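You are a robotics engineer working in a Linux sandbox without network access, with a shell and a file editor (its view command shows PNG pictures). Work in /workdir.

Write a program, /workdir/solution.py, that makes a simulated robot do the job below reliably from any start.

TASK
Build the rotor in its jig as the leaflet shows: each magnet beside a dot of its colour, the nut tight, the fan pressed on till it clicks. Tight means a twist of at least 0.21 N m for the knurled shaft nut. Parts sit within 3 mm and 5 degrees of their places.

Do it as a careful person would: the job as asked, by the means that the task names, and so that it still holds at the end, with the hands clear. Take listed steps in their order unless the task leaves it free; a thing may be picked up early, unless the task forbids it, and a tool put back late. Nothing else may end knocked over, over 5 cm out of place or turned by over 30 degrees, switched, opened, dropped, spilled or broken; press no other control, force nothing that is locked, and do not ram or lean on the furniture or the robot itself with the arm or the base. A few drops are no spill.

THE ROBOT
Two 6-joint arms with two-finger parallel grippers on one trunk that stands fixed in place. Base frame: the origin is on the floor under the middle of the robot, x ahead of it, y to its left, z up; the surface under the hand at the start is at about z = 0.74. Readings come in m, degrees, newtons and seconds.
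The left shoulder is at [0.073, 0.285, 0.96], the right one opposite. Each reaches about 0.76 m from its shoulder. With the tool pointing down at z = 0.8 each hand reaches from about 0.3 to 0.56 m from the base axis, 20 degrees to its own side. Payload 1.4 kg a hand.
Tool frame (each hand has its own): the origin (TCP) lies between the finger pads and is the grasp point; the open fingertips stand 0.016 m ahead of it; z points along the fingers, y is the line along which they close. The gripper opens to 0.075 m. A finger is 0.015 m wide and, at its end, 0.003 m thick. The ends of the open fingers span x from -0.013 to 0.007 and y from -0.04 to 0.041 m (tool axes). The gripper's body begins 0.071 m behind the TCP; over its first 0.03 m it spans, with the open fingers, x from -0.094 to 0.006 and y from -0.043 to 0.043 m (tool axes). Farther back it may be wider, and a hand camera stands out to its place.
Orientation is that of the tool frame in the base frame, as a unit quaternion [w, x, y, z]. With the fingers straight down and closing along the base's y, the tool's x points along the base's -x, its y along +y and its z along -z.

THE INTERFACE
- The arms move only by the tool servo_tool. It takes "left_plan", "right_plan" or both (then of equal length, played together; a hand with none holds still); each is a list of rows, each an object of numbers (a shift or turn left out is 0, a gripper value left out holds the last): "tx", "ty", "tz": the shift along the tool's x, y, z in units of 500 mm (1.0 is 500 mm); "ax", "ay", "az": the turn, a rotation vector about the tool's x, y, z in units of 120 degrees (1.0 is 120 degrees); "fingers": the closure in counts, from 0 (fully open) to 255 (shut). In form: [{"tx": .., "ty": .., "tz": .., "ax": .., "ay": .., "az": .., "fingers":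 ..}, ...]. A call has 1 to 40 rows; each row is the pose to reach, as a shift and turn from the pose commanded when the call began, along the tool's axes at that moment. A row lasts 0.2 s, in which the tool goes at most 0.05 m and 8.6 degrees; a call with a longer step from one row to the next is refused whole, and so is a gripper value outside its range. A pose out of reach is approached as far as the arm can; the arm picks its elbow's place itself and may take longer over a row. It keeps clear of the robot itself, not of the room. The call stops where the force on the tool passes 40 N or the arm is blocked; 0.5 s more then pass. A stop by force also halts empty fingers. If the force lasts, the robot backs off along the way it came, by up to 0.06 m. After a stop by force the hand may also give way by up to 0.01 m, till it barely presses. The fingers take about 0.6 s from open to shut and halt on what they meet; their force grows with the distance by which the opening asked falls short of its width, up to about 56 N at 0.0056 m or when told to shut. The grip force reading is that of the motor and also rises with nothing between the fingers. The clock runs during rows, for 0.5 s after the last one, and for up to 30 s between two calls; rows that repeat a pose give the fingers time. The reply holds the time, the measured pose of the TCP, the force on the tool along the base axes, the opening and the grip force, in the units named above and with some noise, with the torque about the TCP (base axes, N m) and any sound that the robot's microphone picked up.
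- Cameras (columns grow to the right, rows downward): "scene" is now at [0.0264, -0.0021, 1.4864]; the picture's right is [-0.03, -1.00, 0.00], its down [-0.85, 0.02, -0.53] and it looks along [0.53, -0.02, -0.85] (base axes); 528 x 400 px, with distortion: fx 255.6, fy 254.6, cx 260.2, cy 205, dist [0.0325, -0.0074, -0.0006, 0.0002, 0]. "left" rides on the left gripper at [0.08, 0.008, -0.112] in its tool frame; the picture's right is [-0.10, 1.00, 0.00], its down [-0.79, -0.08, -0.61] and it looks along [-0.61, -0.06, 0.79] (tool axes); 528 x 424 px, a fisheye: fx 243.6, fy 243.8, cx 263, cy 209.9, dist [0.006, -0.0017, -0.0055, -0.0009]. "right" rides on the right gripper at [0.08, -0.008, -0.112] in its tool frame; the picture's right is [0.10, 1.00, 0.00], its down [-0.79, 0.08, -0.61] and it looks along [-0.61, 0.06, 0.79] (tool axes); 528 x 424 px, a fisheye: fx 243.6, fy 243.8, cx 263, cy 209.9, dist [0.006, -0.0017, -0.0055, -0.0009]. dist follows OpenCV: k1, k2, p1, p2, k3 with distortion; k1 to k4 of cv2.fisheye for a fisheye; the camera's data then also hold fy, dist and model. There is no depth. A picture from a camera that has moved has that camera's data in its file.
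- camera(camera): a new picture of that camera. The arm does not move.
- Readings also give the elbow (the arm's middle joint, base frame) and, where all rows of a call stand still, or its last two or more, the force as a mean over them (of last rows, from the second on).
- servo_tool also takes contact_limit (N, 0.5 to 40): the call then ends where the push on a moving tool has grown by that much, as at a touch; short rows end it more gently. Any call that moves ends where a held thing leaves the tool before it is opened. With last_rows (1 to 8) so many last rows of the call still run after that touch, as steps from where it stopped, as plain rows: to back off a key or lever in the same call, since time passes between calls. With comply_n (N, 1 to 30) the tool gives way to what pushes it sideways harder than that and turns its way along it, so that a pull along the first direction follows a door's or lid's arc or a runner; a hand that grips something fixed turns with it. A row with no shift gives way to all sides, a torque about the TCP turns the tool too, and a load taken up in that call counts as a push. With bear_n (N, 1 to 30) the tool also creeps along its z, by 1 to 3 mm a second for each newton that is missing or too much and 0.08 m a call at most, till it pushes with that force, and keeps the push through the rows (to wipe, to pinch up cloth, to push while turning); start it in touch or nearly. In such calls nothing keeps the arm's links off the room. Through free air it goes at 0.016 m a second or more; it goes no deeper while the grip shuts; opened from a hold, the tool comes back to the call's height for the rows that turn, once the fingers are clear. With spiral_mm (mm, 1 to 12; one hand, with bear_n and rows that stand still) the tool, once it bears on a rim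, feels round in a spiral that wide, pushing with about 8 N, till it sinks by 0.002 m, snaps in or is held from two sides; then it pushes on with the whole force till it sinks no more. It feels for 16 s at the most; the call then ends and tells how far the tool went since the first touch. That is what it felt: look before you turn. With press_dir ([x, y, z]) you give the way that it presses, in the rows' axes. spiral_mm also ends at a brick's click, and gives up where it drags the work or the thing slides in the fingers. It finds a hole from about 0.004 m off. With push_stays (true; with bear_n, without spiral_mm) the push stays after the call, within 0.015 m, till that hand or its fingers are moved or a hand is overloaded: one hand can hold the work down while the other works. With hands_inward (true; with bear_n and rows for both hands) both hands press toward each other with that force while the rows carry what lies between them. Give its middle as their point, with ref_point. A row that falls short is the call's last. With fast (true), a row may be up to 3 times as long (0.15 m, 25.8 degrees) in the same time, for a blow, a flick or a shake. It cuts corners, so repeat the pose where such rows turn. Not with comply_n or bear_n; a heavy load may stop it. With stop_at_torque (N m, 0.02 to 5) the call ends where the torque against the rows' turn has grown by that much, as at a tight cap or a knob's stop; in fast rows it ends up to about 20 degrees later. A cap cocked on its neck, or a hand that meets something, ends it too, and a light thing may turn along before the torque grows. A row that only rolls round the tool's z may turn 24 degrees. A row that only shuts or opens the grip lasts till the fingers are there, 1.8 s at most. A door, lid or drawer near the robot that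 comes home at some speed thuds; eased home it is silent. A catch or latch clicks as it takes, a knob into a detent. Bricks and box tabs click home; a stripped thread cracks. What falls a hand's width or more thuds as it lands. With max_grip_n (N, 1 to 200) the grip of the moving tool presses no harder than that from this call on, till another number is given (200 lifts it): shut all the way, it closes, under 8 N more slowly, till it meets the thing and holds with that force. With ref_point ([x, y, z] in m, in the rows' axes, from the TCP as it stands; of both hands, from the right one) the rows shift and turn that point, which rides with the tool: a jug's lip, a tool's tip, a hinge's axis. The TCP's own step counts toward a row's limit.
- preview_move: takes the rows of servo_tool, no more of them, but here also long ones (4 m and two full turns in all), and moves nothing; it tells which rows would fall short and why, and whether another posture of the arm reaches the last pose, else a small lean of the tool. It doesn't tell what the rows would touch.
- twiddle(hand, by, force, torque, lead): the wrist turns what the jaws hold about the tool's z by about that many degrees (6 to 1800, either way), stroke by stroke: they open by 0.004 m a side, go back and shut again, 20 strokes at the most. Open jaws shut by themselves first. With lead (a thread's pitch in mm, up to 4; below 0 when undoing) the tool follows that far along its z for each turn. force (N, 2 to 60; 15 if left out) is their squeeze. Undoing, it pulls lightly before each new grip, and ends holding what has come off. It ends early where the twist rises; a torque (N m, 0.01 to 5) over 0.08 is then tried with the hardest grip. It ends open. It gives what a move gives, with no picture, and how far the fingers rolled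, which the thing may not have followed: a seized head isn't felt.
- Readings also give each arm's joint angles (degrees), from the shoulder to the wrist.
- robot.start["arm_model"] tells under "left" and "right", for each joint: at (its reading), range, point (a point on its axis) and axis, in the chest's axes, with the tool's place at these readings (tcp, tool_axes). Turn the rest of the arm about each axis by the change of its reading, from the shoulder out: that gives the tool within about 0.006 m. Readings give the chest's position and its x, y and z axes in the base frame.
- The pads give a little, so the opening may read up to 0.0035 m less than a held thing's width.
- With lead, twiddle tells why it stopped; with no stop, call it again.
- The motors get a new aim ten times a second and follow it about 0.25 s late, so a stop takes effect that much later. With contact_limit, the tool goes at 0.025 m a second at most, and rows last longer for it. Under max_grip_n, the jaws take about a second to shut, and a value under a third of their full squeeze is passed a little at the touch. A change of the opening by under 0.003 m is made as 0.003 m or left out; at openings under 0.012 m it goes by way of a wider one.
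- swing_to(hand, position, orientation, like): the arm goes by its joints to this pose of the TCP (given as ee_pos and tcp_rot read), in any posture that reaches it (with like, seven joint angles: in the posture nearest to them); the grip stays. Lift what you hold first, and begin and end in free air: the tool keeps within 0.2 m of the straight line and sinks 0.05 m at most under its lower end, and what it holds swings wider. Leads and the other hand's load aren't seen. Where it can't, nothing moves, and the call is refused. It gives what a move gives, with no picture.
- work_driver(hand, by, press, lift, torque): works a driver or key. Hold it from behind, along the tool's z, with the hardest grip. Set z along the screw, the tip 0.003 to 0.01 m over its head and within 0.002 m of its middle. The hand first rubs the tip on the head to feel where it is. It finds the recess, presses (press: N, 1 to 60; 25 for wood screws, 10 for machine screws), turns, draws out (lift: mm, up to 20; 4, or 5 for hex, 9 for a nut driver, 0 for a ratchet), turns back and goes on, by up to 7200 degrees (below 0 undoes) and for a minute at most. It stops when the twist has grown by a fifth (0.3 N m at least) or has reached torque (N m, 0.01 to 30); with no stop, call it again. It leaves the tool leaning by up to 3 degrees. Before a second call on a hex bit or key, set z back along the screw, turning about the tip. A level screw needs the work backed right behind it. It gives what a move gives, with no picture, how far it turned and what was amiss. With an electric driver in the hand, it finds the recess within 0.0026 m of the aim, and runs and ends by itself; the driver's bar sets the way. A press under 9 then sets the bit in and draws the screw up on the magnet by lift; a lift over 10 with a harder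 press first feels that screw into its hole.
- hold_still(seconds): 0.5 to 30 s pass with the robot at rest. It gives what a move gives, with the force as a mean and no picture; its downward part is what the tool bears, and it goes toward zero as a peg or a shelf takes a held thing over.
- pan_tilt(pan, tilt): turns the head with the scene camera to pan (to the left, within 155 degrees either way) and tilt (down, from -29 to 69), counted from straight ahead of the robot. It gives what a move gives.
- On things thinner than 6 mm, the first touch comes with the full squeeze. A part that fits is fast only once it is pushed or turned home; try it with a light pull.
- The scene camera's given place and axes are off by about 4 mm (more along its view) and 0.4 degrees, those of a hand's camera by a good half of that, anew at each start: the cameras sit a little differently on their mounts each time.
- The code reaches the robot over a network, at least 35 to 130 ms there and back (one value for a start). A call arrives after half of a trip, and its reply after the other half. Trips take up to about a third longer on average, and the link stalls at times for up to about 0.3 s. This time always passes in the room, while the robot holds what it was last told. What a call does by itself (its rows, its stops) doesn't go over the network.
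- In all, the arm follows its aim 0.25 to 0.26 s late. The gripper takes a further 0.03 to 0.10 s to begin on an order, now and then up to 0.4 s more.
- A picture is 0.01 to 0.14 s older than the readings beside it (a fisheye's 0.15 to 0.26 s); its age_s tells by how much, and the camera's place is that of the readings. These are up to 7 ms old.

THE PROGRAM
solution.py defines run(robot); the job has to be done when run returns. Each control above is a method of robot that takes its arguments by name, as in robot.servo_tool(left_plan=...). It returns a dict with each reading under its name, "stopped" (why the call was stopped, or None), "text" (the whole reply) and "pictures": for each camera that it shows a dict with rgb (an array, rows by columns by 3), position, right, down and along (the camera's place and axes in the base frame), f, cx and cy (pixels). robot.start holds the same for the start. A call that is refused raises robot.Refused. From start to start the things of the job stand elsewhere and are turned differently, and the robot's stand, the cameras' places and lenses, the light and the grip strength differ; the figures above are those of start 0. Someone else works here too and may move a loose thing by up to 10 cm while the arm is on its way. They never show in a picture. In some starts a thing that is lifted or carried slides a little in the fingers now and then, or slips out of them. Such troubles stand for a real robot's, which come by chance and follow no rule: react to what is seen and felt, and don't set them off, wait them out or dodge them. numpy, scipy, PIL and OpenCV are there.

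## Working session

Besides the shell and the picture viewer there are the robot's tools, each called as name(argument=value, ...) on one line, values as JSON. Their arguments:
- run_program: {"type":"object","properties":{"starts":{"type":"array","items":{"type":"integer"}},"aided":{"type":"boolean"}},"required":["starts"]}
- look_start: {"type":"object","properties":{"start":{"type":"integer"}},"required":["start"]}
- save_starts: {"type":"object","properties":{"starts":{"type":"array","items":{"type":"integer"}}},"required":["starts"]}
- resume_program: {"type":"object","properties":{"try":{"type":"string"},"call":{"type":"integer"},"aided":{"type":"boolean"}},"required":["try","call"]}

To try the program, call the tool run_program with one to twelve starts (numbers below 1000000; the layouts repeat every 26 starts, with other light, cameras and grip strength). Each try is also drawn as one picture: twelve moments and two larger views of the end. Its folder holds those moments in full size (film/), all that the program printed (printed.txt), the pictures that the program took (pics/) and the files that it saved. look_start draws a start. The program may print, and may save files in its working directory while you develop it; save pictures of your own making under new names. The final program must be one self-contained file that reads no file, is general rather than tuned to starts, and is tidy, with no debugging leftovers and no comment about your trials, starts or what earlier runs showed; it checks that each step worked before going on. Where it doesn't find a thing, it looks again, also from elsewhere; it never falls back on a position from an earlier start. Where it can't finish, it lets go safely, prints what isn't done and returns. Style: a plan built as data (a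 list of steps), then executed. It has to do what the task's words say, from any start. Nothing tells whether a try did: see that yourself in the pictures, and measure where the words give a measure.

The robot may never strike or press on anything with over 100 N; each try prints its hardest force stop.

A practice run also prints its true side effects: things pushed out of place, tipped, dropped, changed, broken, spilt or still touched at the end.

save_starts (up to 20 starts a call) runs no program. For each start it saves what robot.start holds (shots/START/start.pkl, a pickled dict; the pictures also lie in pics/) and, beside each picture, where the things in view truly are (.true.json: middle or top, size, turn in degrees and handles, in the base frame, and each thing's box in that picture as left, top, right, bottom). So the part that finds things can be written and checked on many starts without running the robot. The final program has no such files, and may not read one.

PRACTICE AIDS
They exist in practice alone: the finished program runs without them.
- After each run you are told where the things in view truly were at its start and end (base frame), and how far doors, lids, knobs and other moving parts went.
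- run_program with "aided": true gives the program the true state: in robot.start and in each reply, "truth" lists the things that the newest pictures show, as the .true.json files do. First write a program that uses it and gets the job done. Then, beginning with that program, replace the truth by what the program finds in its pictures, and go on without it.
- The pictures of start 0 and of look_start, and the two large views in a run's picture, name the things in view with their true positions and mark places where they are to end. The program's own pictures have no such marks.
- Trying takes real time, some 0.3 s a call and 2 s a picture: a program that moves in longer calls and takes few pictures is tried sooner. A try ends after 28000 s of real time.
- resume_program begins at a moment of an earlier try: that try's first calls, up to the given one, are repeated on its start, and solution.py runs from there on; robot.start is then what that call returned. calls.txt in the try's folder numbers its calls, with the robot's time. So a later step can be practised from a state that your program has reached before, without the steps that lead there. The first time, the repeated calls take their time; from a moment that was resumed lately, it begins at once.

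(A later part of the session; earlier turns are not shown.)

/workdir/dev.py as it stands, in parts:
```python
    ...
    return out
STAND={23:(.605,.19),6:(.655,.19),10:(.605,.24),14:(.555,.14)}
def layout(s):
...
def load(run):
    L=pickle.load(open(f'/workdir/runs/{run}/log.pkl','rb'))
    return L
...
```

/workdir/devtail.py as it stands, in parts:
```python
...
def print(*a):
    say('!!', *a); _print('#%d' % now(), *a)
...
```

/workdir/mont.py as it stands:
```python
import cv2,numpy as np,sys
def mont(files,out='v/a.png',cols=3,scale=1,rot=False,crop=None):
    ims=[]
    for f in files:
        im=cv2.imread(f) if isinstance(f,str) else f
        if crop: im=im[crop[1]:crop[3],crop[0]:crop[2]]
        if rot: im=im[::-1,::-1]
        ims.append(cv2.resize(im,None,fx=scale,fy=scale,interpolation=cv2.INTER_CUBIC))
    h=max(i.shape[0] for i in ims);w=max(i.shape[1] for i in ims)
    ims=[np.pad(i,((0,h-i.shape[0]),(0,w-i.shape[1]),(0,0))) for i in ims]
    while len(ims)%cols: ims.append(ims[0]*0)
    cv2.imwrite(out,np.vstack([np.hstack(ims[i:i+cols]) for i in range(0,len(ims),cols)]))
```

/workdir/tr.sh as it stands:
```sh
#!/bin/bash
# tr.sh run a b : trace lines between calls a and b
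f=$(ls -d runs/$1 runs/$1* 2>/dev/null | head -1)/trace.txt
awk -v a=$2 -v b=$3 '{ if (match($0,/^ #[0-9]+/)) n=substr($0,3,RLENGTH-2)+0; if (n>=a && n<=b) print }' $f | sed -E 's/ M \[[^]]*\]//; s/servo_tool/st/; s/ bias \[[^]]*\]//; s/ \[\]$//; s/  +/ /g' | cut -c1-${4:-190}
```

```bash
cd /workdir && sed -i 's/STAND={23:(.605,.19),6:(.655,.19),10:(.605,.24),14:(.555,.14)}/STAND={23:(.605,.19),6:(.655,.19),10:(.655,.29),14:(.605,.19)}/' dev.py && grep -h "collared shaft middle\|^truly" runs/036_start10/*.txt 2>/dev/null | head -3; python3 t45.py 037 | head -12; python3 - <<'EOF'
import pickle,numpy as np
np.set_printoptions(linewidth=200,precision=1,suppress=True)
P=pickle.load(open('/workdir/pecks.pkl','rb'));E={(r[0][9:],r[1]):r for r in pickle.load(open('/workdir/errs.pkl','rb'))}
for x in P:
    if x[0]!='edge': continue
    e=E[(x[3],x[4])]
    print(x[2],x[3].rjust(2),x[4],'s',x[5],x[6].ljust(13),'OK ' if x[1] else '-- ',x[7],x[8],'true along %.1f lat %.1f'%(x[8][0]+e[7][0],x[8][1]+e[7][1]),'p%.0f'%x[10],int(e[9]))
EOF
```

```text
edge 0 25 8 mean [1.1 0.2 0.3] sd [0.5 0.4 0.7] max [2.1 0.7 1.4]
edge 25 35 55 mean [ 0.4 -0.2  0.3] sd [0.9 0.8 0.6] max [2.1 1.8 1.9]
edge 35 42 17 mean [ 0.5 -0.1  0.5] sd [0.6 0.8 0.6] max [1.3 1.4 1.6]
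edge 42 48 2 mean [ 1.5  0.3 -0. ] sd [0.7 0.  0.4] max [2.2 0.3 0.5]
edge 48 90 2 mean [2.7 0.2 0.4] sd [2.5 0.  0.4] max [5.2 0.2 0.7]
face 25 35 10 mean [ 0.2 -0.3 -0.7] sd [0.6 0.8 0.3] max [1.4 1.3 1.2]
face 35 42 14 mean [ 0.9  0.  -0.7] sd [0.7 0.6 0.5] max [2.1 1.2 2.1]
face 42 48 3 mean [ 1.8 -0.  -0.7] sd [0.1 0.2 0. ] max [1.9 0.3 0.8]
face 48 90 1 mean [ 1.9 -1.4  0.3] sd [0. 0. 0.] max [1.9 1.4 0.3]
('037_start12', 127, 0, '83', '-1.3, 0, 0', 'edge') 29 [ 2.1  1.1 -0.7] [-0.9  0.4 81.6]
('037_start2', 466, 4, '83', '-1.3, 0, 0', 'face') 35 [ 2.1  0.7 -2.1] [-1.7  1.5 83.1]
('037_start6', 215, 2, '83', '-1.3, 0, 0', 'edge') 45 [ 2.2  0.3 -0.5] [-1.   1.3 83.5]
r  1 126 s 0 -1.3, 0, 0    --  [-0.5 -0.4  3.3] [-0.8 -0.2 -0.4] true along -0.8 lat -0.2 p26 1
r  1 140 s 0 -1.3, 0, 0    --  [-1.4  0.6  4.5] [-2.2 -0.1 -0.9] true along -1.8 lat -0.3 p31 1
r  1 148 s 0 -2.7, 0, 0    --  [-1.8  0.7  5. ] [-3.6  0.4 -0.8] true along -2.8 lat -0.3 p32 1
r  1 177 s 0 0, 0, 0       OK  [-0.2 -0.2  2.5] [ 1.6  0.5 -4. ] true along 2.2 lat -0.3 p33 1
r  1 209 s 1 -1.3, 0, 0    --  [-1.3  0.5  1.9] [-1.5 -0.1 -0.6] true along -1.4 lat -1.7 p29 1
r  1 226 s 1 -1.3, 0, 0    --  [-0.1 -0.3  4.9] [-1.6 -0.5 -0.6] true along -2.2 lat -2.2 p27 1
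r  1 235 s 1 -2.7, 0, 0    --  [-3.1 -1.8  4.2] [-3.  -0.3 -0.6] true along -3.6 lat -1.8 p26 1
r  1 246 s 1 0, 0, 0       --  [-0.1 -1.4  3.2] [-0.4  0.7 -0.7] true along -0.5 lat -1.0 p27 1
r  1 255 s 1 -1.3, 0.8, 0  --  [-0.7  0.9  5.2] [-2.3  1.8 -0.5] true along -1.6 lat 0.9 p27 1
r  1 277 s 1 -1.3, -0.8, 0 --  [-0.9 -1.7  4.9] [-2.3 -0.1 -0.3] true along -2.2 lat -1.8 p27 1
r  1 286 s 1 -2.7, 0.8, 0  --  [-2.   0.7  4.4] [-4.6  1.8 -0. ] true along -4.7 lat 0.2 p27 1
r  1 298 s 1 -2.7, -0.8, 0 --  [-2.9  0.2  3.4] [-5.3  0.3  0. ] true along -5.0 lat -1.1 p27 1
r  1 307 s 1 1.2, 0, 0     OK  [0.8 0.3 3.1] [ 1.1  0.1 -2.1] true along 2.2 lat -1.1 p27 1
r  1 382 s 3 -1.3, 0, 0    OK  [-0.4 -0.3  3.3] [-0.3 -0.3 -4.2] true along 0.8 lat -0.7 p28 1
r  1 415 s 4 -1.3, 0, 0    OK  [-1.9 -0.4  3.3] [-1.  -0.2 -2.1] true along -0.6 lat -1.0 p30 1
l 11 144 s 0 -1.3, 0, 0    OK  [-1.6  0.   2.6] [-0.8 -0.3  0.5] true along 1.2 lat -0.1 p30 1
r 11 184 s 1 -1.3, 0, 0    OK  [-1.  -0.1  4. ] [ 0.3 -0.1 -2.2] true along 0.8 lat -0.5 p36 1
l 11 269 s 3 -1.3, 0, 0    OK  [-1.  -1.1  5.1] [-0.3  0.3 -3. ] true along 0.8 lat 1.5 p33 1
l 12 127 s 0 -1.3, 0, 0    OK  [-0.6  0.4  4.2] [-0.9  0.4 -5.4] true along 1.2 lat 1.5 p29 1
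r 12 176 s 1 -1.3, 0, 0    OK  [-0.1 -0.4  5.1] [-0.1 -0.2 -1.3] true along 0.3 lat 0.1 p39 1
l 12 219 s 2 -1.3, 0, 0    OK  [-1.3 -0.4  3.9] [-1.1 -0.2 -4.3] true along -0.3 lat 0.3 p32 1
l 12 272 s 3 -1.3, 0, 0    OK  [-0.2  0.7  4.9] [-1.5  0.3 -4.1] true along -0.2 lat 0.4 p38 1
r 12 307 s 4 -1.3, 0, 0    OK  [-2.4  0.1  3.3] [-0.5 -0.6 -1.9] true along -0.3 lat -0.4 p53 1
l 12 348 s 5 -1.3, 0, 0    OK  [-1.3 -1.   2.8] [-0.3  0.2 -5.7] true along -0.9 lat 1.6 p41 1
r 13 217 s 0 -1.3, 0, 0    OK  [-1.  -1.8  1.7] [-0.1 -0.3 -3.1] true along 0.2 lat -0.8 p32 1
r 13 245 s 1 -1.3, 0, 0    OK  [-0.8  1.2  2.3] [ 0.2 -0.5 -3.6] true along -0.5 lat -1.8 p30 1
r 13 305 s 3 -1.3, 0, 0    OK  [-1.   0.2  4.1] [-0.9 -0.4 -5. ] true along -0.2 lat -0.6 p39 1
l 14 135 s 0 -1.3, 0, 0    OK  [-1.5  0.4  3.4] [ 0.3  0.9 -1.2] true along 0.2 lat 1.3 p33 1
r 14 172 s 1 -1.3, 0, 0    OK  [-1.2 -2.2  3.7] [ 0.6 -0.6 -1.9] true along 0.4 lat -2.0 p36 1
l 14 210 s 2 -1.3, 0, 0    OK  [-2.6  0.7  4.4] [-0.5 -0.3 -1.2] true along 0.6 lat 0.1 p38 1
l 14 249 s 3 -1.3, 0, 0    --  [-1.   0.5  3.3] [-1.6  0.8 -1.3] true along -1.2 lat 0.8 p34 1
l 14 256 s 3 -1.3, 0, 0    OK  [-1.5 -0.2  3.4] [ 0.2 -0.7 -0.8] true along 0.8 lat -0.1 p33 1
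l 15 132 s 0 -1.3, 0, 0    --  [-1.2  0.2  3.7] [-1.5  0.5 -0.7] true along -0.8 lat 0.4 p32 1
l 15 152 s 0 -1.3, 0, 0    --  [-2.2  0.8  3.4] [-1.6  0.3 -0.8] true along -0.8 lat 0.4 p30 1
l 15 168 s 0 -2.7, 0, 0    --  [-3.4  0.5  2.9] [-4.9 -0.7 -0.6] true along -4.8 lat -1.0 p29 1
l 15 177 s 0 0, 0, 0       OK  [-1.5  0.5  5.6] [ 0.3 -0.3 -0.6] true along 1.2 lat -1.1 p30 1
r 15 213 s 1 -1.3, 0, 0    OK  [-1.8 -0.5  4.1] [ 0.2 -0.4 -3.6] true along -0.9 lat -1.5 p30 1
l 15 288 s 3 -1.3, 0, 0    OK  [-1.5 -0.7  4.4] [-2.2 -0.2 -2.9] true along -1.2 lat -1.4 p37 1
l 18 148 s 0 -1.3, 0, 0    --  [-0.1  0.5  4.2] [-3.1 -1.9 -0.3] true along -1.8 lat -1.7 p28 1
l 18 155 s 0 -1.3, 0, 0    --  [-1.4  0.1  5. ] [-2.1  0.8 -0.5] true along -0.8 lat 1.4 p28 1
l 18 170 s 0 -2.7, 0, 0    --  [-2.2  0.   4.5] [-2.6  0.3 -0.4] true along -1.8 lat 1.4 p28 1
l 18 179 s 0 0, 0, 0       OK  [-1.   0.2  3.9] [ 0.6 -0.2 -1.9] true along 1.2 lat 0.4 p28 1
l 18 268 s 2 -1.3, 0, 0    OK  [-1.4  1.   3.6] [-0.7 -0.  -2.3] true along -0.3 lat 0.8 p39 1
l 18 305 s 3 -1.3, 0, 0    OK  [-1.2  0.8  4.3] [-1.5  0.3 -5.4] true along -0.2 lat 0.9 p37 1
l 18 383 s 5 -1.3, 0, 0    OK  [-1.   0.4  5.1] [-0.5  0.4 -0.5] true along -0.5 lat 2.0 p33 1
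l  2 140 s 0 -1.3, 0, 0    --  [-1.3 -0.   3.4] [-2.3 -1.5 -0.9] true along -2.8 lat -1.8 p27 1
l  2 150 s 0 -1.3, 0, 0    --  [-1.8 -1.2  4.1] [-2.9  1.1 -1. ] true along -2.8 lat 1.2 p26 1
l  2 162 s 0 -2.7, 0, 0    --  [-4.2 -0.9  4.2] [-4.3 -0.4 -1. ] true along -3.8 lat 0.3 p24 1
l  2 172 s 0 0, 0, 0       --  [ 0.2 -0.   5.8] [-1.3  0.3 -1. ] true along -0.8 lat 0.4 p24 1
l  2 184 s 0 -1.3, 0.8, 0  --  [-2.5  1.   3.5] [-3.8  1.7 -0.8] true along -2.8 lat 1.3 p26 1
l  2 193 s 0 -1.3, -0.8, 0 --  [-2.9 -0.1  4.8] [-4.3  0.4 -0.6] true along -3.8 lat 0.4 p27 1
l  2 201 s 0 -2.7, 0.8, 0  --  [-3.6  0.3  4.3] [-4.   1.5 -0.5] true along -2.8 lat 1.4 p27 1
l  2 214 s 0 -2.7, -0.8, 0 --  [-3.5  0.3  2.7] [-4.1 -0.4 -0.4] true along -2.8 lat -0.6 p28 1
l  2 222 s 0 1.2, 0, 0     OK  [ 0.5 -1.   6.1] [ 1.3 -0.1 -2.6] true along 3.2 lat 0.5 p28 1
l  2 340 s 3 -1.3, 0, 0    --  [-2.3 -0.6  4.8] [-1.6  0.8 -0.6] true along -0.2 lat 0.8 p29 1
l  2 348 s 3 -1.3, 0, 0    --  [-1.3 -0.2  5.4] [-1.6  0.3 -1. ] true along -0.2 lat -0.2 p29 1
l  2 364 s 3 -2.7, 0, 0    --  [-2.1  0.3  3.9] [-3.3  1.1 -1.1] true along -2.2 lat 0.8 p24 1
l  2 373 s 3 0, 0, 0       --  [-0.3  0.2  5.3] [-1.2  1.1 -1. ] true along -0.2 lat 0.8 p24 1
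l  2 383 s 3 -1.3, 0.8, 0  --  [-1.6  2.3  2.3] [-1.6  2.4 -0.9] true along -0.2 lat 2.8 p24 1
l  2 394 s 3 -1.3, -0.8, 0 --  [-2.2 -0.6  2.3] [-3.3 -0.6 -0.6] true along -2.2 lat -0.2 p24 1
l  2 404 s 3 -2.7, 0.8, 0  --  [-3.3  0.5  2.3] [-2.6  0.8 -0.5] true along -1.2 lat 0.8 p25 1
l  2 415 s 3 -2.7, -0.8, 0 --  [-3.2  0.   3.9] [-3.3 -0.3 -0.4] true along -1.2 lat -0.2 p23 1
l  2 424 s 3 1.2, 0, 0     OK  [-0.3 -0.5  3. ] [ 0.6  0.3 -4.1] true along 1.8 lat 0.9 p23 1
l  2 580 s 5 -1.3, 0, 0    --  [-1.6 -0.8  3.7] [-3.2 -0.9 -1.9] true along -5.0 lat -0.6 p28 1
l  2 594 s 5 -1.3, 0, 0    --  [-1.6  0.1  3.9] [-4.7 -2.2 -1.7] true along -6.4 lat -1.1 p29 1
l  2 606 s 5 -2.7, 0, 0    --  [-4.2  0.3  4. ] [-3.3  0.4 -1.3] true along -5.0 lat 1.4 p34 1
l  2 619 s 5 0, 0, 0       OK  [-1.2  0.7  3.2] [-0.3  0.2 -0.8] true along -0.5 lat 1.2 p38 1
l  3 210 s 0 -1.3, 0, 0    OK  [-1.9  0.9  4.5] [-0.2 -1.1 -0.4] true along 0.2 lat -0.7 p32 1
r  3 249 s 1 -1.3, 0, 0    --  [-2. -0.  4.] [ 1.1 -3.3 -0.4] true along 1.0 lat -4.7 p40 1
r  3 257 s 1 -1.3, 0, 0    OK  [-0.3 -1.4  4.9] [ 1.4 -0.6 -3.9] true along 1.3 lat -1.0 p38 1
l  3 347 s 3 -1.3, 0, 0    OK  [-1.  -1.5  4.8] [-1.5 -0.2 -3. ] true along -0.2 lat 0.2 p37 1
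l  6 143 s 0 -1.3, 0, 0    OK  [-1.3 -0.5  3.3] [-0.2 -0.4 -0.4] true along 0.2 lat -0.4 p35 1
l  6 215 s 2 -1.3, 0, 0    OK  [-1.6  0.2  3. ] [-1.6 -0.3 -3.5] true along 0.6 lat 0.0 p45 1
l  6 259 s 3 -1.3, 0, 0    OK  [-1.8 -0.9  3.1] [-1.  -0.2 -3.3] true along -0.2 lat 0.1 p44 1
l  7 164 s 0 -1.3, 0, 0    OK  [-1.9  0.   2.4] [-0.5  0.3 -2.8] true along 1.2 lat 0.3 p34 1
l  7 279 s 3 -1.3, 0, 0    OK  [-2.7  0.2  1.9] [ 0.7 -1.2 -0.5] true along 5.8 lat -0.9 p53 1
r  9 125 s 0 -1.3, 0, 0    OK  [-2.  -0.5  2.2] [-0.6 -0.1 -0.3] true along 0.2 lat -0.6 p30 1
r  9 158 s 1 -1.3, 0, 0    --  [-1.  -0.7  4.2] [ 1.7  1.9 -0.2] true along 1.5 lat 1.5 p31 1
r  9 166 s 1 -1.3, 0, 0    --  [-0.8  1.4  4.6] [-2.   2.2 -0.4] true along -1.6 lat 0.7 p29 1
r  9 178 s 1 -2.7, 0, 0    --  [-0.8  0.9  5.7] [-3.3 -0.4 -0.1] true along -2.8 lat -1.2 p28 1
r  9 191 s 1 0, 0, 0       OK  [-0.6  0.4  3.6] [ 0.5  0.2 -3. ] true along 1.1 lat 0.1 p28 1
r  9 262 s 3 -1.3, 0, 0    OK  [-0.4  0.5  5.2] [ 0.  -0.  -2.3] true along 0.8 lat -0.5 p37 1
r  9 293 s 4 -1.3, 0, 0    --  [-1.  -0.4  3.5] [-0.8 -1.3 -1.3] true along -0.9 lat -2.2 p35 1
r  9 307 s 4 -1.3, 0, 0    OK  [-1.5  0.2  2.5] [ 0.2  0.6 -0.8] true along -0.3 lat 0.5 p35 1
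```

```bash
cd /workdir && ./tr.sh 037_start2 630 771 200 | head -90; ./tr.sh 037_start2 484 520 200
```

```text
 #631 st l 200 F [-1.8, 0.6, -1.4] w 75.0 g 0.1
 #633 look l [-0.2 -0.8 1.1] ho98 ji47 st96 nu94 ro60
stands out 5 0.0
==== step 9 lay the end ring on call 633 t 905.1 real 20:43:07
 #635 look l [0.6 0.3 1.1] ho100 ji78 st97 ri79 nu91 ro60
located ring (434.6 215.8 -0.1) tilt 0.1,-0.0 yaw -0.2 TRUE (430 221 0) tilt 0 yaw 216 
way ring 1.1 left cost 1.1 w28 pitch 33 direct
 #636 st l 200 F [1.4, 0.6, -0.5] w 45.9 g 0.1
 #638 look l [ 0.5 0.4 -0. ] ji76 st66 ri85 ro47
 #639 settle 1 [0.7 0. 0.7]
 #640 look l [ 0.7 -1.1 0.5] ji54 st58 ri83 ro46
 #641 settle 1 [-0.5 0.3 -0.1]
 #642 look l [-0.1 -0. -0.2] ji49 st58 ri78 ro41
 #642 settle 0 [-0.3 0.2 -0.1]
 #643 st l 40 F [1.3, -0.6, 0.7] w 27.0 g 39.8
attached ring (434.6 215.6 -0.1) tilt 0.1,0.0 yaw -0.3 TRUE (431 220 0) tilt 0 yaw 216
 #646 st l F [0.0, 0.3, 0.0] w 0.0 g 21.7 ['heard: thud', 'stopped in row 5 (left hand): the held thing left the tool; the commanded pose is now the measured one']
!! lay the end ring on: the ring slipped out of the fingers
 #647 st l 200 F [-1.6, -0.1, -0.7] w 12.0 g 0.0
 #650 st l 200 F [1.6, -0.8, -0.1] w 74.4 g 0.2
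 #652 look l [0.3 0.6 1.1] ho100 ji65 st95 ri30 nu92 ro62
rests ring False [-56.3 57.3 0.3] TRUE (503 218 0) tilt 180 yaw 246
 #654 look l [ 1. -0.1 1. ] ho98 ji61 st98 fa92 ri0 nu92 ro70
spot ring True (512.1 215.6 0.0) tilt 0.0,0.0 yaw 0.0 TRUE (503 218 0) tilt 180 yaw 246
 #658 look l [-0.4 -1.8 1. ] ho95 ji63 st92 ri69 nu92 ro76
spot ring True (508.2 212.8 0.0) tilt 0.0,0.0 yaw 0.0 TRUE (503 218 0) tilt 180 yaw 246
 #660 look l [ 0.4 0.5 -1.1] ho100 ji66 st95 ri60 nu94 ro66
 #662 look l [-0.6 -2.9 0.3] ji69 st90 ri23 ro70
examined ring False (508.6 210.8 0.0) tilt -0.0,0.0 yaw 0.0 TRUE (503 218 0) tilt 180 yaw 246
 #664 look l [ 0.6 -0.1 0.4] ho100 ji77 st100 ri19 ro52
spot ring True (511.0 213.9 0.0) tilt 0.0,0.0 yaw 0.0 TRUE (503 218 0) tilt 180 yaw 246
 #666 look l [0.3 0.7 0.8] ho96 ji62 st98 ri71 nu88 ro73
spot ring True (508.6 212.8 0.0) tilt 0.0,0.0 yaw 0.0 TRUE (503 218 0) tilt 180 yaw 246
 #668 look l [ 0.2 0.2 -1.1] ho97 ji59 st94 ri62 nu83 ro71
 #670 look l [-0.4 -2.6 0.6] ji70 st90 ri24 ro67
examined ring False (508.7 210.6 0.0) tilt -0.0,0.0 yaw 0.0 TRUE (503 218 0) tilt 180 yaw 246
 #672 look l [-0.2 -0.1 0.2] ho98 ji70 st100 ri11 nu91 ro70
spot ring True (509.8 214.3 0.0) tilt 0.0,0.0 yaw 0.0 TRUE (503 218 0) tilt 180 yaw 246
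 #674 look l [1. 0.5 1.1] ho95 ji62 st96 ri71 nu96 ro75
spot ring True (508.2 212.6 0.0) tilt 0.0,0.0 yaw 0.0 TRUE (503 218 0) tilt 180 yaw 246
 #676 look l [ 0.1 0.1 -1.3] ho100 ji57 st95 ri64 nu88 ro67
 #678 look l [-0.4 -2.7 0.9] ji70 st90 ri20 ro70
examined ring False (508.8 210.6 0.0) tilt -0.0,0.0 yaw 0.0 TRUE (503 218 0) tilt 180 yaw 246
 #680 look l [0.1 0. 1.2] ho100 ji82 st93 ri29 ro59
spot ring True (509.6 210.3 0.0) tilt 0.0,0.0 yaw 0.0 TRUE (503 218 0) tilt 180 yaw 246
 #682 look l [ 0.3 -0.6 0.5] ho96 ji62 st96 ri71 nu88 ro71
spot ring True (508.6 212.9 0.0) tilt 0.0,0.0 yaw 0.0 TRUE (503 218 0) tilt 180 yaw 246
 #684 look l [ 0.5 1.2 -0.5] ho100 ji63 st95 ri65 nu84 ro67
 #686 look l [-0.5 -2.4 0.6] ji70 st96 ri20 ro73
examined ring False (508.8 210.5 0.0) tilt -0.0,0.0 yaw 0.0 TRUE (503 218 0) tilt 180 yaw 246
 #690 look r [-0.3 0.5 -0.9] ho98 nu91
spot ring True (512.3 225.6 0.0) tilt 0.0,0.0 yaw 0.0 TRUE (503 218 0) tilt 180 yaw 246
 #693 look l [ 0.1 -0.7 1. ] ho94 ji60 st92 ri68 nu88 ro73
spot ring True (509.0 212.3 0.0) tilt 0.0,0.0 yaw 0.0 TRUE (503 218 0) tilt 180 yaw 246
 #695 look l [ 0.3 0.4 -1.4] ho100 ji63 st95 ri64 nu94 ro66
 #697 look l [-0.3 -2.1 1. ] ji68 st98 ri23 ro74
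examined ring False (508.9 210.7 0.0) tilt -0.0,0.0 yaw 0.0 TRUE (503 218 0) tilt 180 yaw 246
 #700 look r [-0.6 -0.1 -1.1] ho98 ji85 fa92 ri17 nu89 ro56
spot ring True (512.2 225.4 0.0) tilt 0.0,0.0 yaw 0.0 TRUE (503 218 0) tilt 180 yaw 246
 #703 look l [ 0.1 -1.6 0.6] ho94 ji60 st96 ri68 nu92 ro73
spot ring True (508.7 212.0 0.0) tilt 0.0,0.0 yaw 0.0 TRUE (503 218 0) tilt 180 yaw 246
 #705 look l [ 0.3 0.8 -1.2] ho97 ji60 st95 ri60 nu87 ro68
 #707 look l [-0.2 -2.5 0.9] ji71 st95 ri23 ro72
examined ring False (508.9 210.5 0.0) tilt -0.0,0.0 yaw 0.0 TRUE (503 218 0) tilt 180 yaw 246
 #710 look r [-0.5 3.3 0.3] ho96 fa88 nu96
spot ring True (799.9 12.6 0.0) tilt 0.0,0.0 yaw 0.0 TRUE (503 218 0) tilt 180 yaw 246
 #712 look r [-1.6 -4. -4.9] ho99 ji76 st95 fa96 nu94 ro62
spot ring True (507.6 214.1 0.0) tilt 0.0,0.0 yaw 0.0 TRUE (503 218 0) tilt 180 yaw 246
 #716 look l [ 0.1 -1.5 -0.1] ho100 ji66 st95 ri67 nu87 ro66
 #718 look l [-0.1 -1.7 0.6] ji69 st90 ri24 ro69
examined ring False (509.1 210.6 0.0) tilt -0.0,0.0 yaw 0.0 TRUE (503 218 0) tilt 180 yaw 246
!! lay the end ring on: the ring can't be found
 #719 st l 200 F [0.5, 0.2, 0.7] w 74.4 g 0.0
 #722 look l [-0. 0.5 -0.2] ho100 ji65 st96 ri8 nu93 ro34
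rests ring False [-38.9 113.9 0.8] TRUE (503 218 0) tilt 180 yaw 246
 #724 look l [0.7 0.5 0.7] ho95 ji62 st96 ri73 nu92 ro73
located ring (508.6 212.4 5.1) tilt -0.2,0.3 yaw -0.0 TRUE (503 218 0) tilt 180 yaw 246 
way ring 1.1 left cost 1.1 w28 pitch 33 direct
 #725 st l 200 F [-5.1, 1.1, -1.6] w 45.6 g 0.1
 #727 look l [0.1 0. 0.3] ho93 ji82 st85 ri50 nu44 ro48
 #728 settle 1 [0.5 0.9 0.4]
 #729 look l [ 0.9 -1. 0.9] ho100 ji71 st82 ri38 nu94 ro31
 #731 settle 2 [-0.4 -0. -0.1]
 #732 look l [ 0.1 -0.4 -0.1] ho100 ji73 st82 ri35 nu83 ro25
 #732 settle 0 [-0. 0.1 -0.2]
 #733 st l 40 F [0.5, 0.6, -0.4] w 0.0 g 38.9
!! lay the end ring on: the grip missed the ring
 #734 st l 200 F [1.0, -0.8, 0.8] w 12.0 g 0.0
 #736 st l 200 F [-0.5, -0.6, -1.6] w 75.0 g 0.0
 #739 look l [ 0.8 -0.4 0.6] ho100 ji66 st95 ri27 nu92 ro62
 #484 st l 200 F [0.2, 1.0, 0.5] w 19.5 g 0.0
 #488 look l [-0.6 -0.3 -0.9] ho97 ji70 fa100 nu94 ro52 bl71
 #489 settle 1 [ 1.6 -0.7 -0.9]
 #490 look l [ 1.6 2.6 -1.3] ho92 ji69 fa72 nu58 ro30 bl86
 #492 settle 2 [ 0.4 0.6 -1.1]
 #493 look l [ 0.2 0. -0.4] ho95 ji65 fa90 nu53 ro22 bl65
 #493 settle 0 [ 0.4 -0. -0.2]
 #494 st l 50 F [0.0, 0.7, 1.9] w 3.9 g 50.0
attached blue (502.6 -51.3 5.0) tilt 0.3,0.5 yaw 34.5 TRUE (501 -47 5) tilt 0 yaw 35
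 #496 st l F [0.6, -0.4, -1.2] w 0.0 g 34.3 ['stopped in row 4 (left hand): the held thing left the tool; the commanded pose is now the measured one']
!! put a magnet into slot 6: the blue slipped out of the fingers
 #497 st l 200 F [0.3, 0.2, 0.0] w 12.0 g 0.2
 #500 st l 200 F [0.6, -1.4, 0.3] w 74.7 g 0.1
 #503 look l [-0.2 0.4 1.7] ho100 ji60 st100 nu100 ro65 bl25
stands out 5 None
 #509 look r [ 0. -0.5 0.2] ho98 ji86 fa96 ri98 nu93 ro70
located holder (455.8 -27.0 0.0) tilt -0.0,0.1 yaw -55.4 TRUE (454 -22 0) tilt 0 yaw 35 
magnets
spot blue True (564.5 -135.9 2.5) tilt -40.5,40.5 yaw -45.0 TRUE (551 -120 0) tilt 90 yaw -49
 #514 look r [-0.8 1.7 0.7] ho100 ji86 fa100 ri97 nu87 ro65 bl100
spot blue True (563.2 -137.2 2.5) tilt -40.5,40.5 yaw -45.0 TRUE (551 -120 0) tilt 90 yaw -49
 #516 look r [-0.2 1.3 0.7] ho100 ji92 fa100 nu94 ro47 bl96
 #518 look r [ 0.3 -2.4 -0.5] ho97 ji80 fa100 ri100 nu94 ro51 bl100
examined blue True (562.7 -137.8 2.5) tilt -37.5,43.3 yaw -49.1 TRUE (551 -120 0) tilt 90 yaw -49
way blue 18.9 right cost 18.9 w16 pitch 45 via (390.0 -150.0 0.0) tilt 0.0,0.0 yaw -180.0
 #519 st r 200 F [1.6, 0.1, 0.3] w 28.2 g 0.0
```

View /workdir/runs/037_start2/film.png

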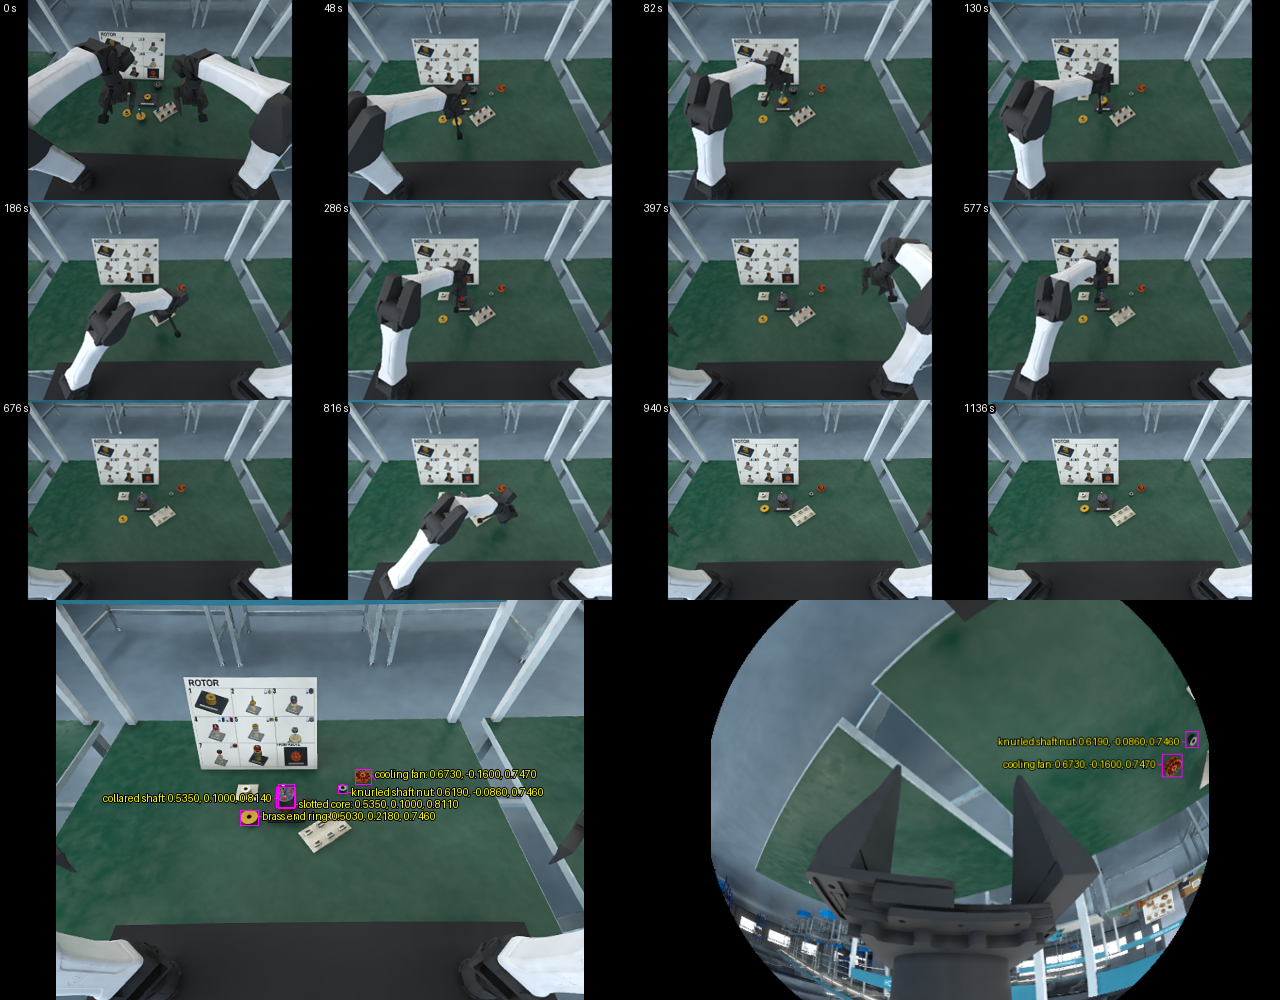

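```bash
cd /workdir && ./tr.sh 037_start1 776 890 230 | head -110
```

```text
 #776 st r 200 F [-2.8, -1.1, 0.9] w 44.7 g 0.0
 #778 st r 200 F [-0.3, 0.4, -1.7] w 74.6 g 0.1
 #780 look r [-0.2 -1.5 -0.5] ho100 ji78 st90 fa94 nu85 ro54
rests nut True [ 0.2 -0.1 100.1] TRUE (535 -100 100) tilt 0 yaw 243
==== step 12 set the fan on call 780 t 1110.7 real 20:54:46
 #784 look r [-1.8 0.7 -2.2] ho100 ji66 st100 fa100 ro64
located fan (781.2 -281.5 0.1) tilt -0.1,0.1 yaw 0.1 TRUE (784 -278 0) tilt 0 yaw 102 
way fan inf none direct
 #785 st r 200 F [0.9, 0.4, 0.9] w 0.0 g 42.7
 #787 look r [0. 0. 0.] fa0
!! set the fan on: the fan isn't where it was
 #788 st r 200 F [-0.7, 0.0, 0.8] w 12.1 g 0.1
 #790 st r 200 F [-0.2, -0.4, -1.4] w 74.6 g 0.1
 #792 st r F [-2.4, -0.2, -2.1] w 74.6 g 0.1 ['stops so far: 1', 'stopped in row 9 (right hand): the arm was blocked; the commanded pose is now the measured one']
!! set the fan on: stopped in row 9 (right hand): the arm was blocked; the commanded pose is now the measured one
 #793 st r 200 F [1.7, 0.4, 0.3] w 74.6 g 0.0 ['stops so far: 1']
 #794 swing_to r F [0.2, 0.1, -0.1] w 74.6 g 0.1 ['stops so far: 1']
 #795 st r F [1.5, 1.1, 1.2] w 74.6 g 0.0 ['right hand out of reach, approached as far as the arm can: row 2 (row 2: joint 3 at its end (1 is at the shoulder); short by 0.008 m and 0.0 degrees)', 'stops so far: 1']
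 #796 st r F [-0.6, -1.4, -1.9] w 74.6 g 0.0 ["right hand out of reach, approached as far as the arm can: row 1 (row 1: the arm can't take that pose from this posture; short by 0.017 m and 2.0 degrees)", 'stops so far: 1']
 #797 look r [-0.5 -1.6 -1.1] ji74 st100 fa2 ro62
 #798 st r F [0.1, -0.2, 1.2] w 74.6 g 0.0 ["right hand out of reach, approached as far as the arm can: row 1 (row 1: the arm can't take that pose from this posture; short by 0.034 m and 3.0 degrees)", 'stops so far: 1']
 #799 st r F [-0.9, 0.6, 0.3] w 74.6 g 0.0 ['stops so far: 2', 'stopped in row 11 (right hand): the arm was blocked; the commanded pose is now the measured one']
!! set the fan on: stopped in row 11 (right hand): the arm was blocked; the commanded pose is now the measured one
 #800 st r 200 F [-0.3, -0.2, 0.2] w 74.6 g 0.0 ['stops so far: 2']
 #801 swing_to r F [3.2, -1.0, 1.4] w 74.6 g 0.1 ['stops so far: 2']
 #802 st r F [-3.4, 0.2, 0.5] w 74.6 g 0.0 ['stops so far: 2']
 #803 st r F [2.6, 1.3, 0.2] w 74.6 g 0.0 ['stops so far: 2']
 #804 st r F [-0.2, 0.8, 0.1] w 74.6 g 0.1 ['stops so far: 2']
 #805 look r [-1.2 0.9 0.8] ho100 ji72 st95 fa0 ro58
rests fan False [ -0.2 0.2 115. ] TRUE (784 -278 0) tilt 0 yaw 102
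 #806 st r F [-3.4, -1.3, -0.8] w 74.6 g 0.0 ['stops so far: 2']
 #807 look r [0.3 0. 0.8] ho100 ji79 st93 fa0 ro68
 #808 st r F [0.6, -1.8, 1.2] w 74.6 g 0.0 ['stops so far: 2']
spot fan True (778.5 -279.2 0.0) tilt 0.0,0.0 yaw 0.0 TRUE (784 -278 0) tilt 0 yaw 102
 #810 st r F [-3.6, 0.4, -0.7] w 74.6 g 0.0 ['stops so far: 2']
 #811 look r [0.4 2.1 0.9] ho100 ji72 st100 fa95 ro61
spot fan True (780.0 -282.1 0.0) tilt 0.0,0.0 yaw 0.0 TRUE (784 -278 0) tilt 0 yaw 102
 #812 st r F [4.8, 0.0, 0.5] w 74.6 g 0.0 ['stops so far: 2']
 #813 look r [-0.8 1.4 -1.7] ho100 ji96 fa100
 #814 st r F [3.5, 0.9, 0.2] w 74.6 g 0.1 ['stops so far: 2']
 #815 look r [ 0.4 -1.1 -0.1] ho100 ji74 fa100 ro53
examined fan True (782.4 -281.2 0.0) tilt -0.0,0.0 yaw 0.0 TRUE (784 -278 0) tilt 0 yaw 102
located fan (782.4 -281.2 0.0) tilt -0.0,0.0 yaw 0.0 TRUE (784 -278 0) tilt 0 yaw 102 
way fan inf none direct
 #816 st r 200 F [-2.4, 0.3, -0.1] w 0.0 g 43.3 ['stops so far: 2']
 #817 st r F [1.5, 0.0, -0.1] w 0.0 g 43.3 ['stops so far: 2']
 #818 look r [0.3 2.7 0.9] fa79
 #819 st r F [0.2, -0.6, 0.0] w 0.0 g 42.9 ['stops so far: 2']
 #819 settle 1 [0.3 0.6 1. ]
 #820 look r [ 0.8 -2.3 1.8] fa88
 #821 st r F [-6.1, 0.5, 1.7] w 0.0 g 43.6 ['stops so far: 2']
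 #821 settle 1 [ 0.4 -0.6 1. ]
 #822 look r [ 0.3 -0.5 0.8] fa88
 #822 settle 0 [-0.2 -0.1 0.5]
 #823 st r F [2.9, 0.0, 2.7] w 0.0 g 43.1 ['stops so far: 2']
 #823 bear 4.0 F [2.9, 0.0, 2.7] tip [ 767.6 -281.7 15.4]
 #824 st r F [-2.8, -0.1, 7.4] w 0.0 g 43.6 ['stops so far: 2']
 #824 bear 8.0 F [-2.8, -0.1, 7.4] tip [ 764.4 -281.1 12.5]
 #825 st r F [4.8, -0.3, 0.9] w 0.0 g 43.1 ['stops so far: 2']
 #825 bear 8 F [4.8, -0.3, 0.9] tip [ 700.4 -281.8 -0.4]
 #826 st r F [-2.9, 0.1, 0.1] w 0.0 g 43.2 ['stops so far: 2']
 #826 bear 0.0 F [-2.9, 0.1, 0.1] tip [ 701. -281.8 0.4]
 #827 st r F [3.3, 0.1, -2.5] w 0.0 g 42.8 ['stops so far: 2']
 #828 st r 200 F [1.1, 0.8, -2.3] w 74.8 g 0.1 ['stops so far: 2']
 #829 st r F [-3.4, 0.2, -0.9] w 74.8 g 0.0 ['stops so far: 2']
 #830 look r [ 1.3 -0. 1. ] ho100 ji75 st95 fa95 ro58
located fan (783.5 -281.3 0.0) tilt -0.0,0.0 yaw 0.0 TRUE (785 -277 0) tilt 0 yaw 102 
way fan inf none direct
 #831 st r 200 F [-0.4, -0.6, 0.6] w 0.0 g 41.1 ['stops so far: 2']
 #832 st r F [0.5, 0.4, 0.8] w 0.0 g 41.5 ['stops so far: 2']
 #833 look r [0.6 0.4 1.1] fa93
 #834 st r F [-4.6, 0.3, 1.0] w 0.0 g 40.4 ['stops so far: 2']
 #834 settle 1 [-0.1 -2.4 1.4]
 #835 look r [0.6 2.9 1.8] fa90
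 #836 st r F [-5.1, -0.1, 2.8] w 0.0 g 41.4 ['stops so far: 2']
 #837 st r F [5.4, 0.3, -0.3] w 0.0 g 41.2 ['stops so far: 2']
 #838 st r F [-5.4, 0.1, 1.7] w 0.0 g 40.5 ['stops so far: 2']
 #839 st r F [3.7, 0.1, -0.9] w 0.0 g 40.6 ['stops so far: 2']
 #839 settle 4 [-1. 0.6 -0.7]
 #840 look r [-0.4 0.9 -0.8] fa88
 #840 settle 0 [-0.9 -0.3 0.4]
 #841 st r F [-4.5, 0.5, 2.9] w 0.0 g 41.3 ['stops so far: 2']
 #841 bear 4.0 F [-4.5, 0.5, 2.9] tip [ 766.5 -281.9 13. ]
 #842 st r F [0.7, 0.2, 6.9] w 0.0 g 41.1 ['stops so far: 2']
 #842 bear 8.0 F [0.7, 0.2, 6.9] tip [ 763.9 -282. 10.9]
 #843 st r F [-0.9, 0.0, 0.4] w 0.0 g 0.1 ['stops so far: 3, the hardest at 40 N', 'stopped in row 6 (right hand): the force on the tool passed its limit at 40 N (the readings are from after the stop); the commanded pose is now th
!! set the fan on: stopped in row 6 (right hand): the force on the tool passed its limit at 40 N (the readings are from after the stop); the commanded pose is now the measured one
 #844 st r 200 F [-5.6, -0.7, 1.2] w 12.1 g 0.0 ['stops so far: 3, the hardest at 40 N']
 #845 swing_to r F [1.6, -0.2, -0.5] w 12.1 g 0.1 ['stops so far: 3, the hardest at 40 N']
 #846 st r F [5.7, 1.5, -0.4] w 12.1 g 0.1 ['stops so far: 3, the hardest at 40 N']
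 #847 st r 200 F [4.7, -0.1, -0.7] w 75.0 g 0.1 ['stops so far: 3, the hardest at 40 N']
 #848 st r F [1.2, 0.1, -1.0] w 75.0 g 0.0 ['stops so far: 3, the hardest at 40 N']
 #849 st r F [3.0, 1.5, -0.8] w 75.0 g 0.1 ['stops so far: 3, the hardest at 40 N']
 #850 st r F [-0.1, 0.5, 1.3] w 75.0 g 0.0 ['stops so far: 3, the hardest at 40 N']
 #851 look r [-0.5 -1. 0.5] ho100 ji76 st90 fa2 ro57
rests fan False [ 258. -169.1 0.4] TRUE (786 -277 0) tilt 0 yaw 102
 #852 st r F [-0.7, 0.5, 0.2] w 75.0 g 0.1 ['stops so far: 3, the hardest at 40 N']
 #853 st r F [-4.5, 0.7, -1.3] w 75.0 g 0.1 ['stops so far: 3, the hardest at 40 N']
 #854 st r F [-2.4, 0.2, -1.0] w 75.0 g 0.0 ['stops so far: 3, the hardest at 40 N']
 #855 look r [-0.7 0.3 -1.2] ho100 ji78 st96 fa100 ro60
located fan (783.6 -281.4 -0.5) tilt -0.0,0.2 yaw -0.0 TRUE (786 -277 0) tilt 0 yaw 102 
way fan inf none direct
 #856 st r 200 F [2.1, -0.4, 0.6] w 0.0 g 39.1 ['stops so far: 3, the hardest at 40 N']
 #857 st r F [4.6, 0.0, -0.7] w 0.0 g 39.0 ['stops so far: 3, the hardest at 40 N']
 #858 look r [-0.7 1.6 -1.1] fa90
 #859 st r F [3.7, 0.6, -0.5] w 0.0 g 39.3 ['stops so far: 3, the hardest at 40 N']
 #859 settle 1 [1.1 0.8 3.3]
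 #860 look r [ 0. -1.8 -0.1] fa87
 #861 st r F [-5.9, -0.8, 0.8] w 0.0 g 38.6 ['stops so far: 3, the hardest at 40 N']
 #862 st r F [2.0, -0.3, 0.2] w 0.0 g 39.5 ['stops so far: 3, the hardest at 40 N']
```

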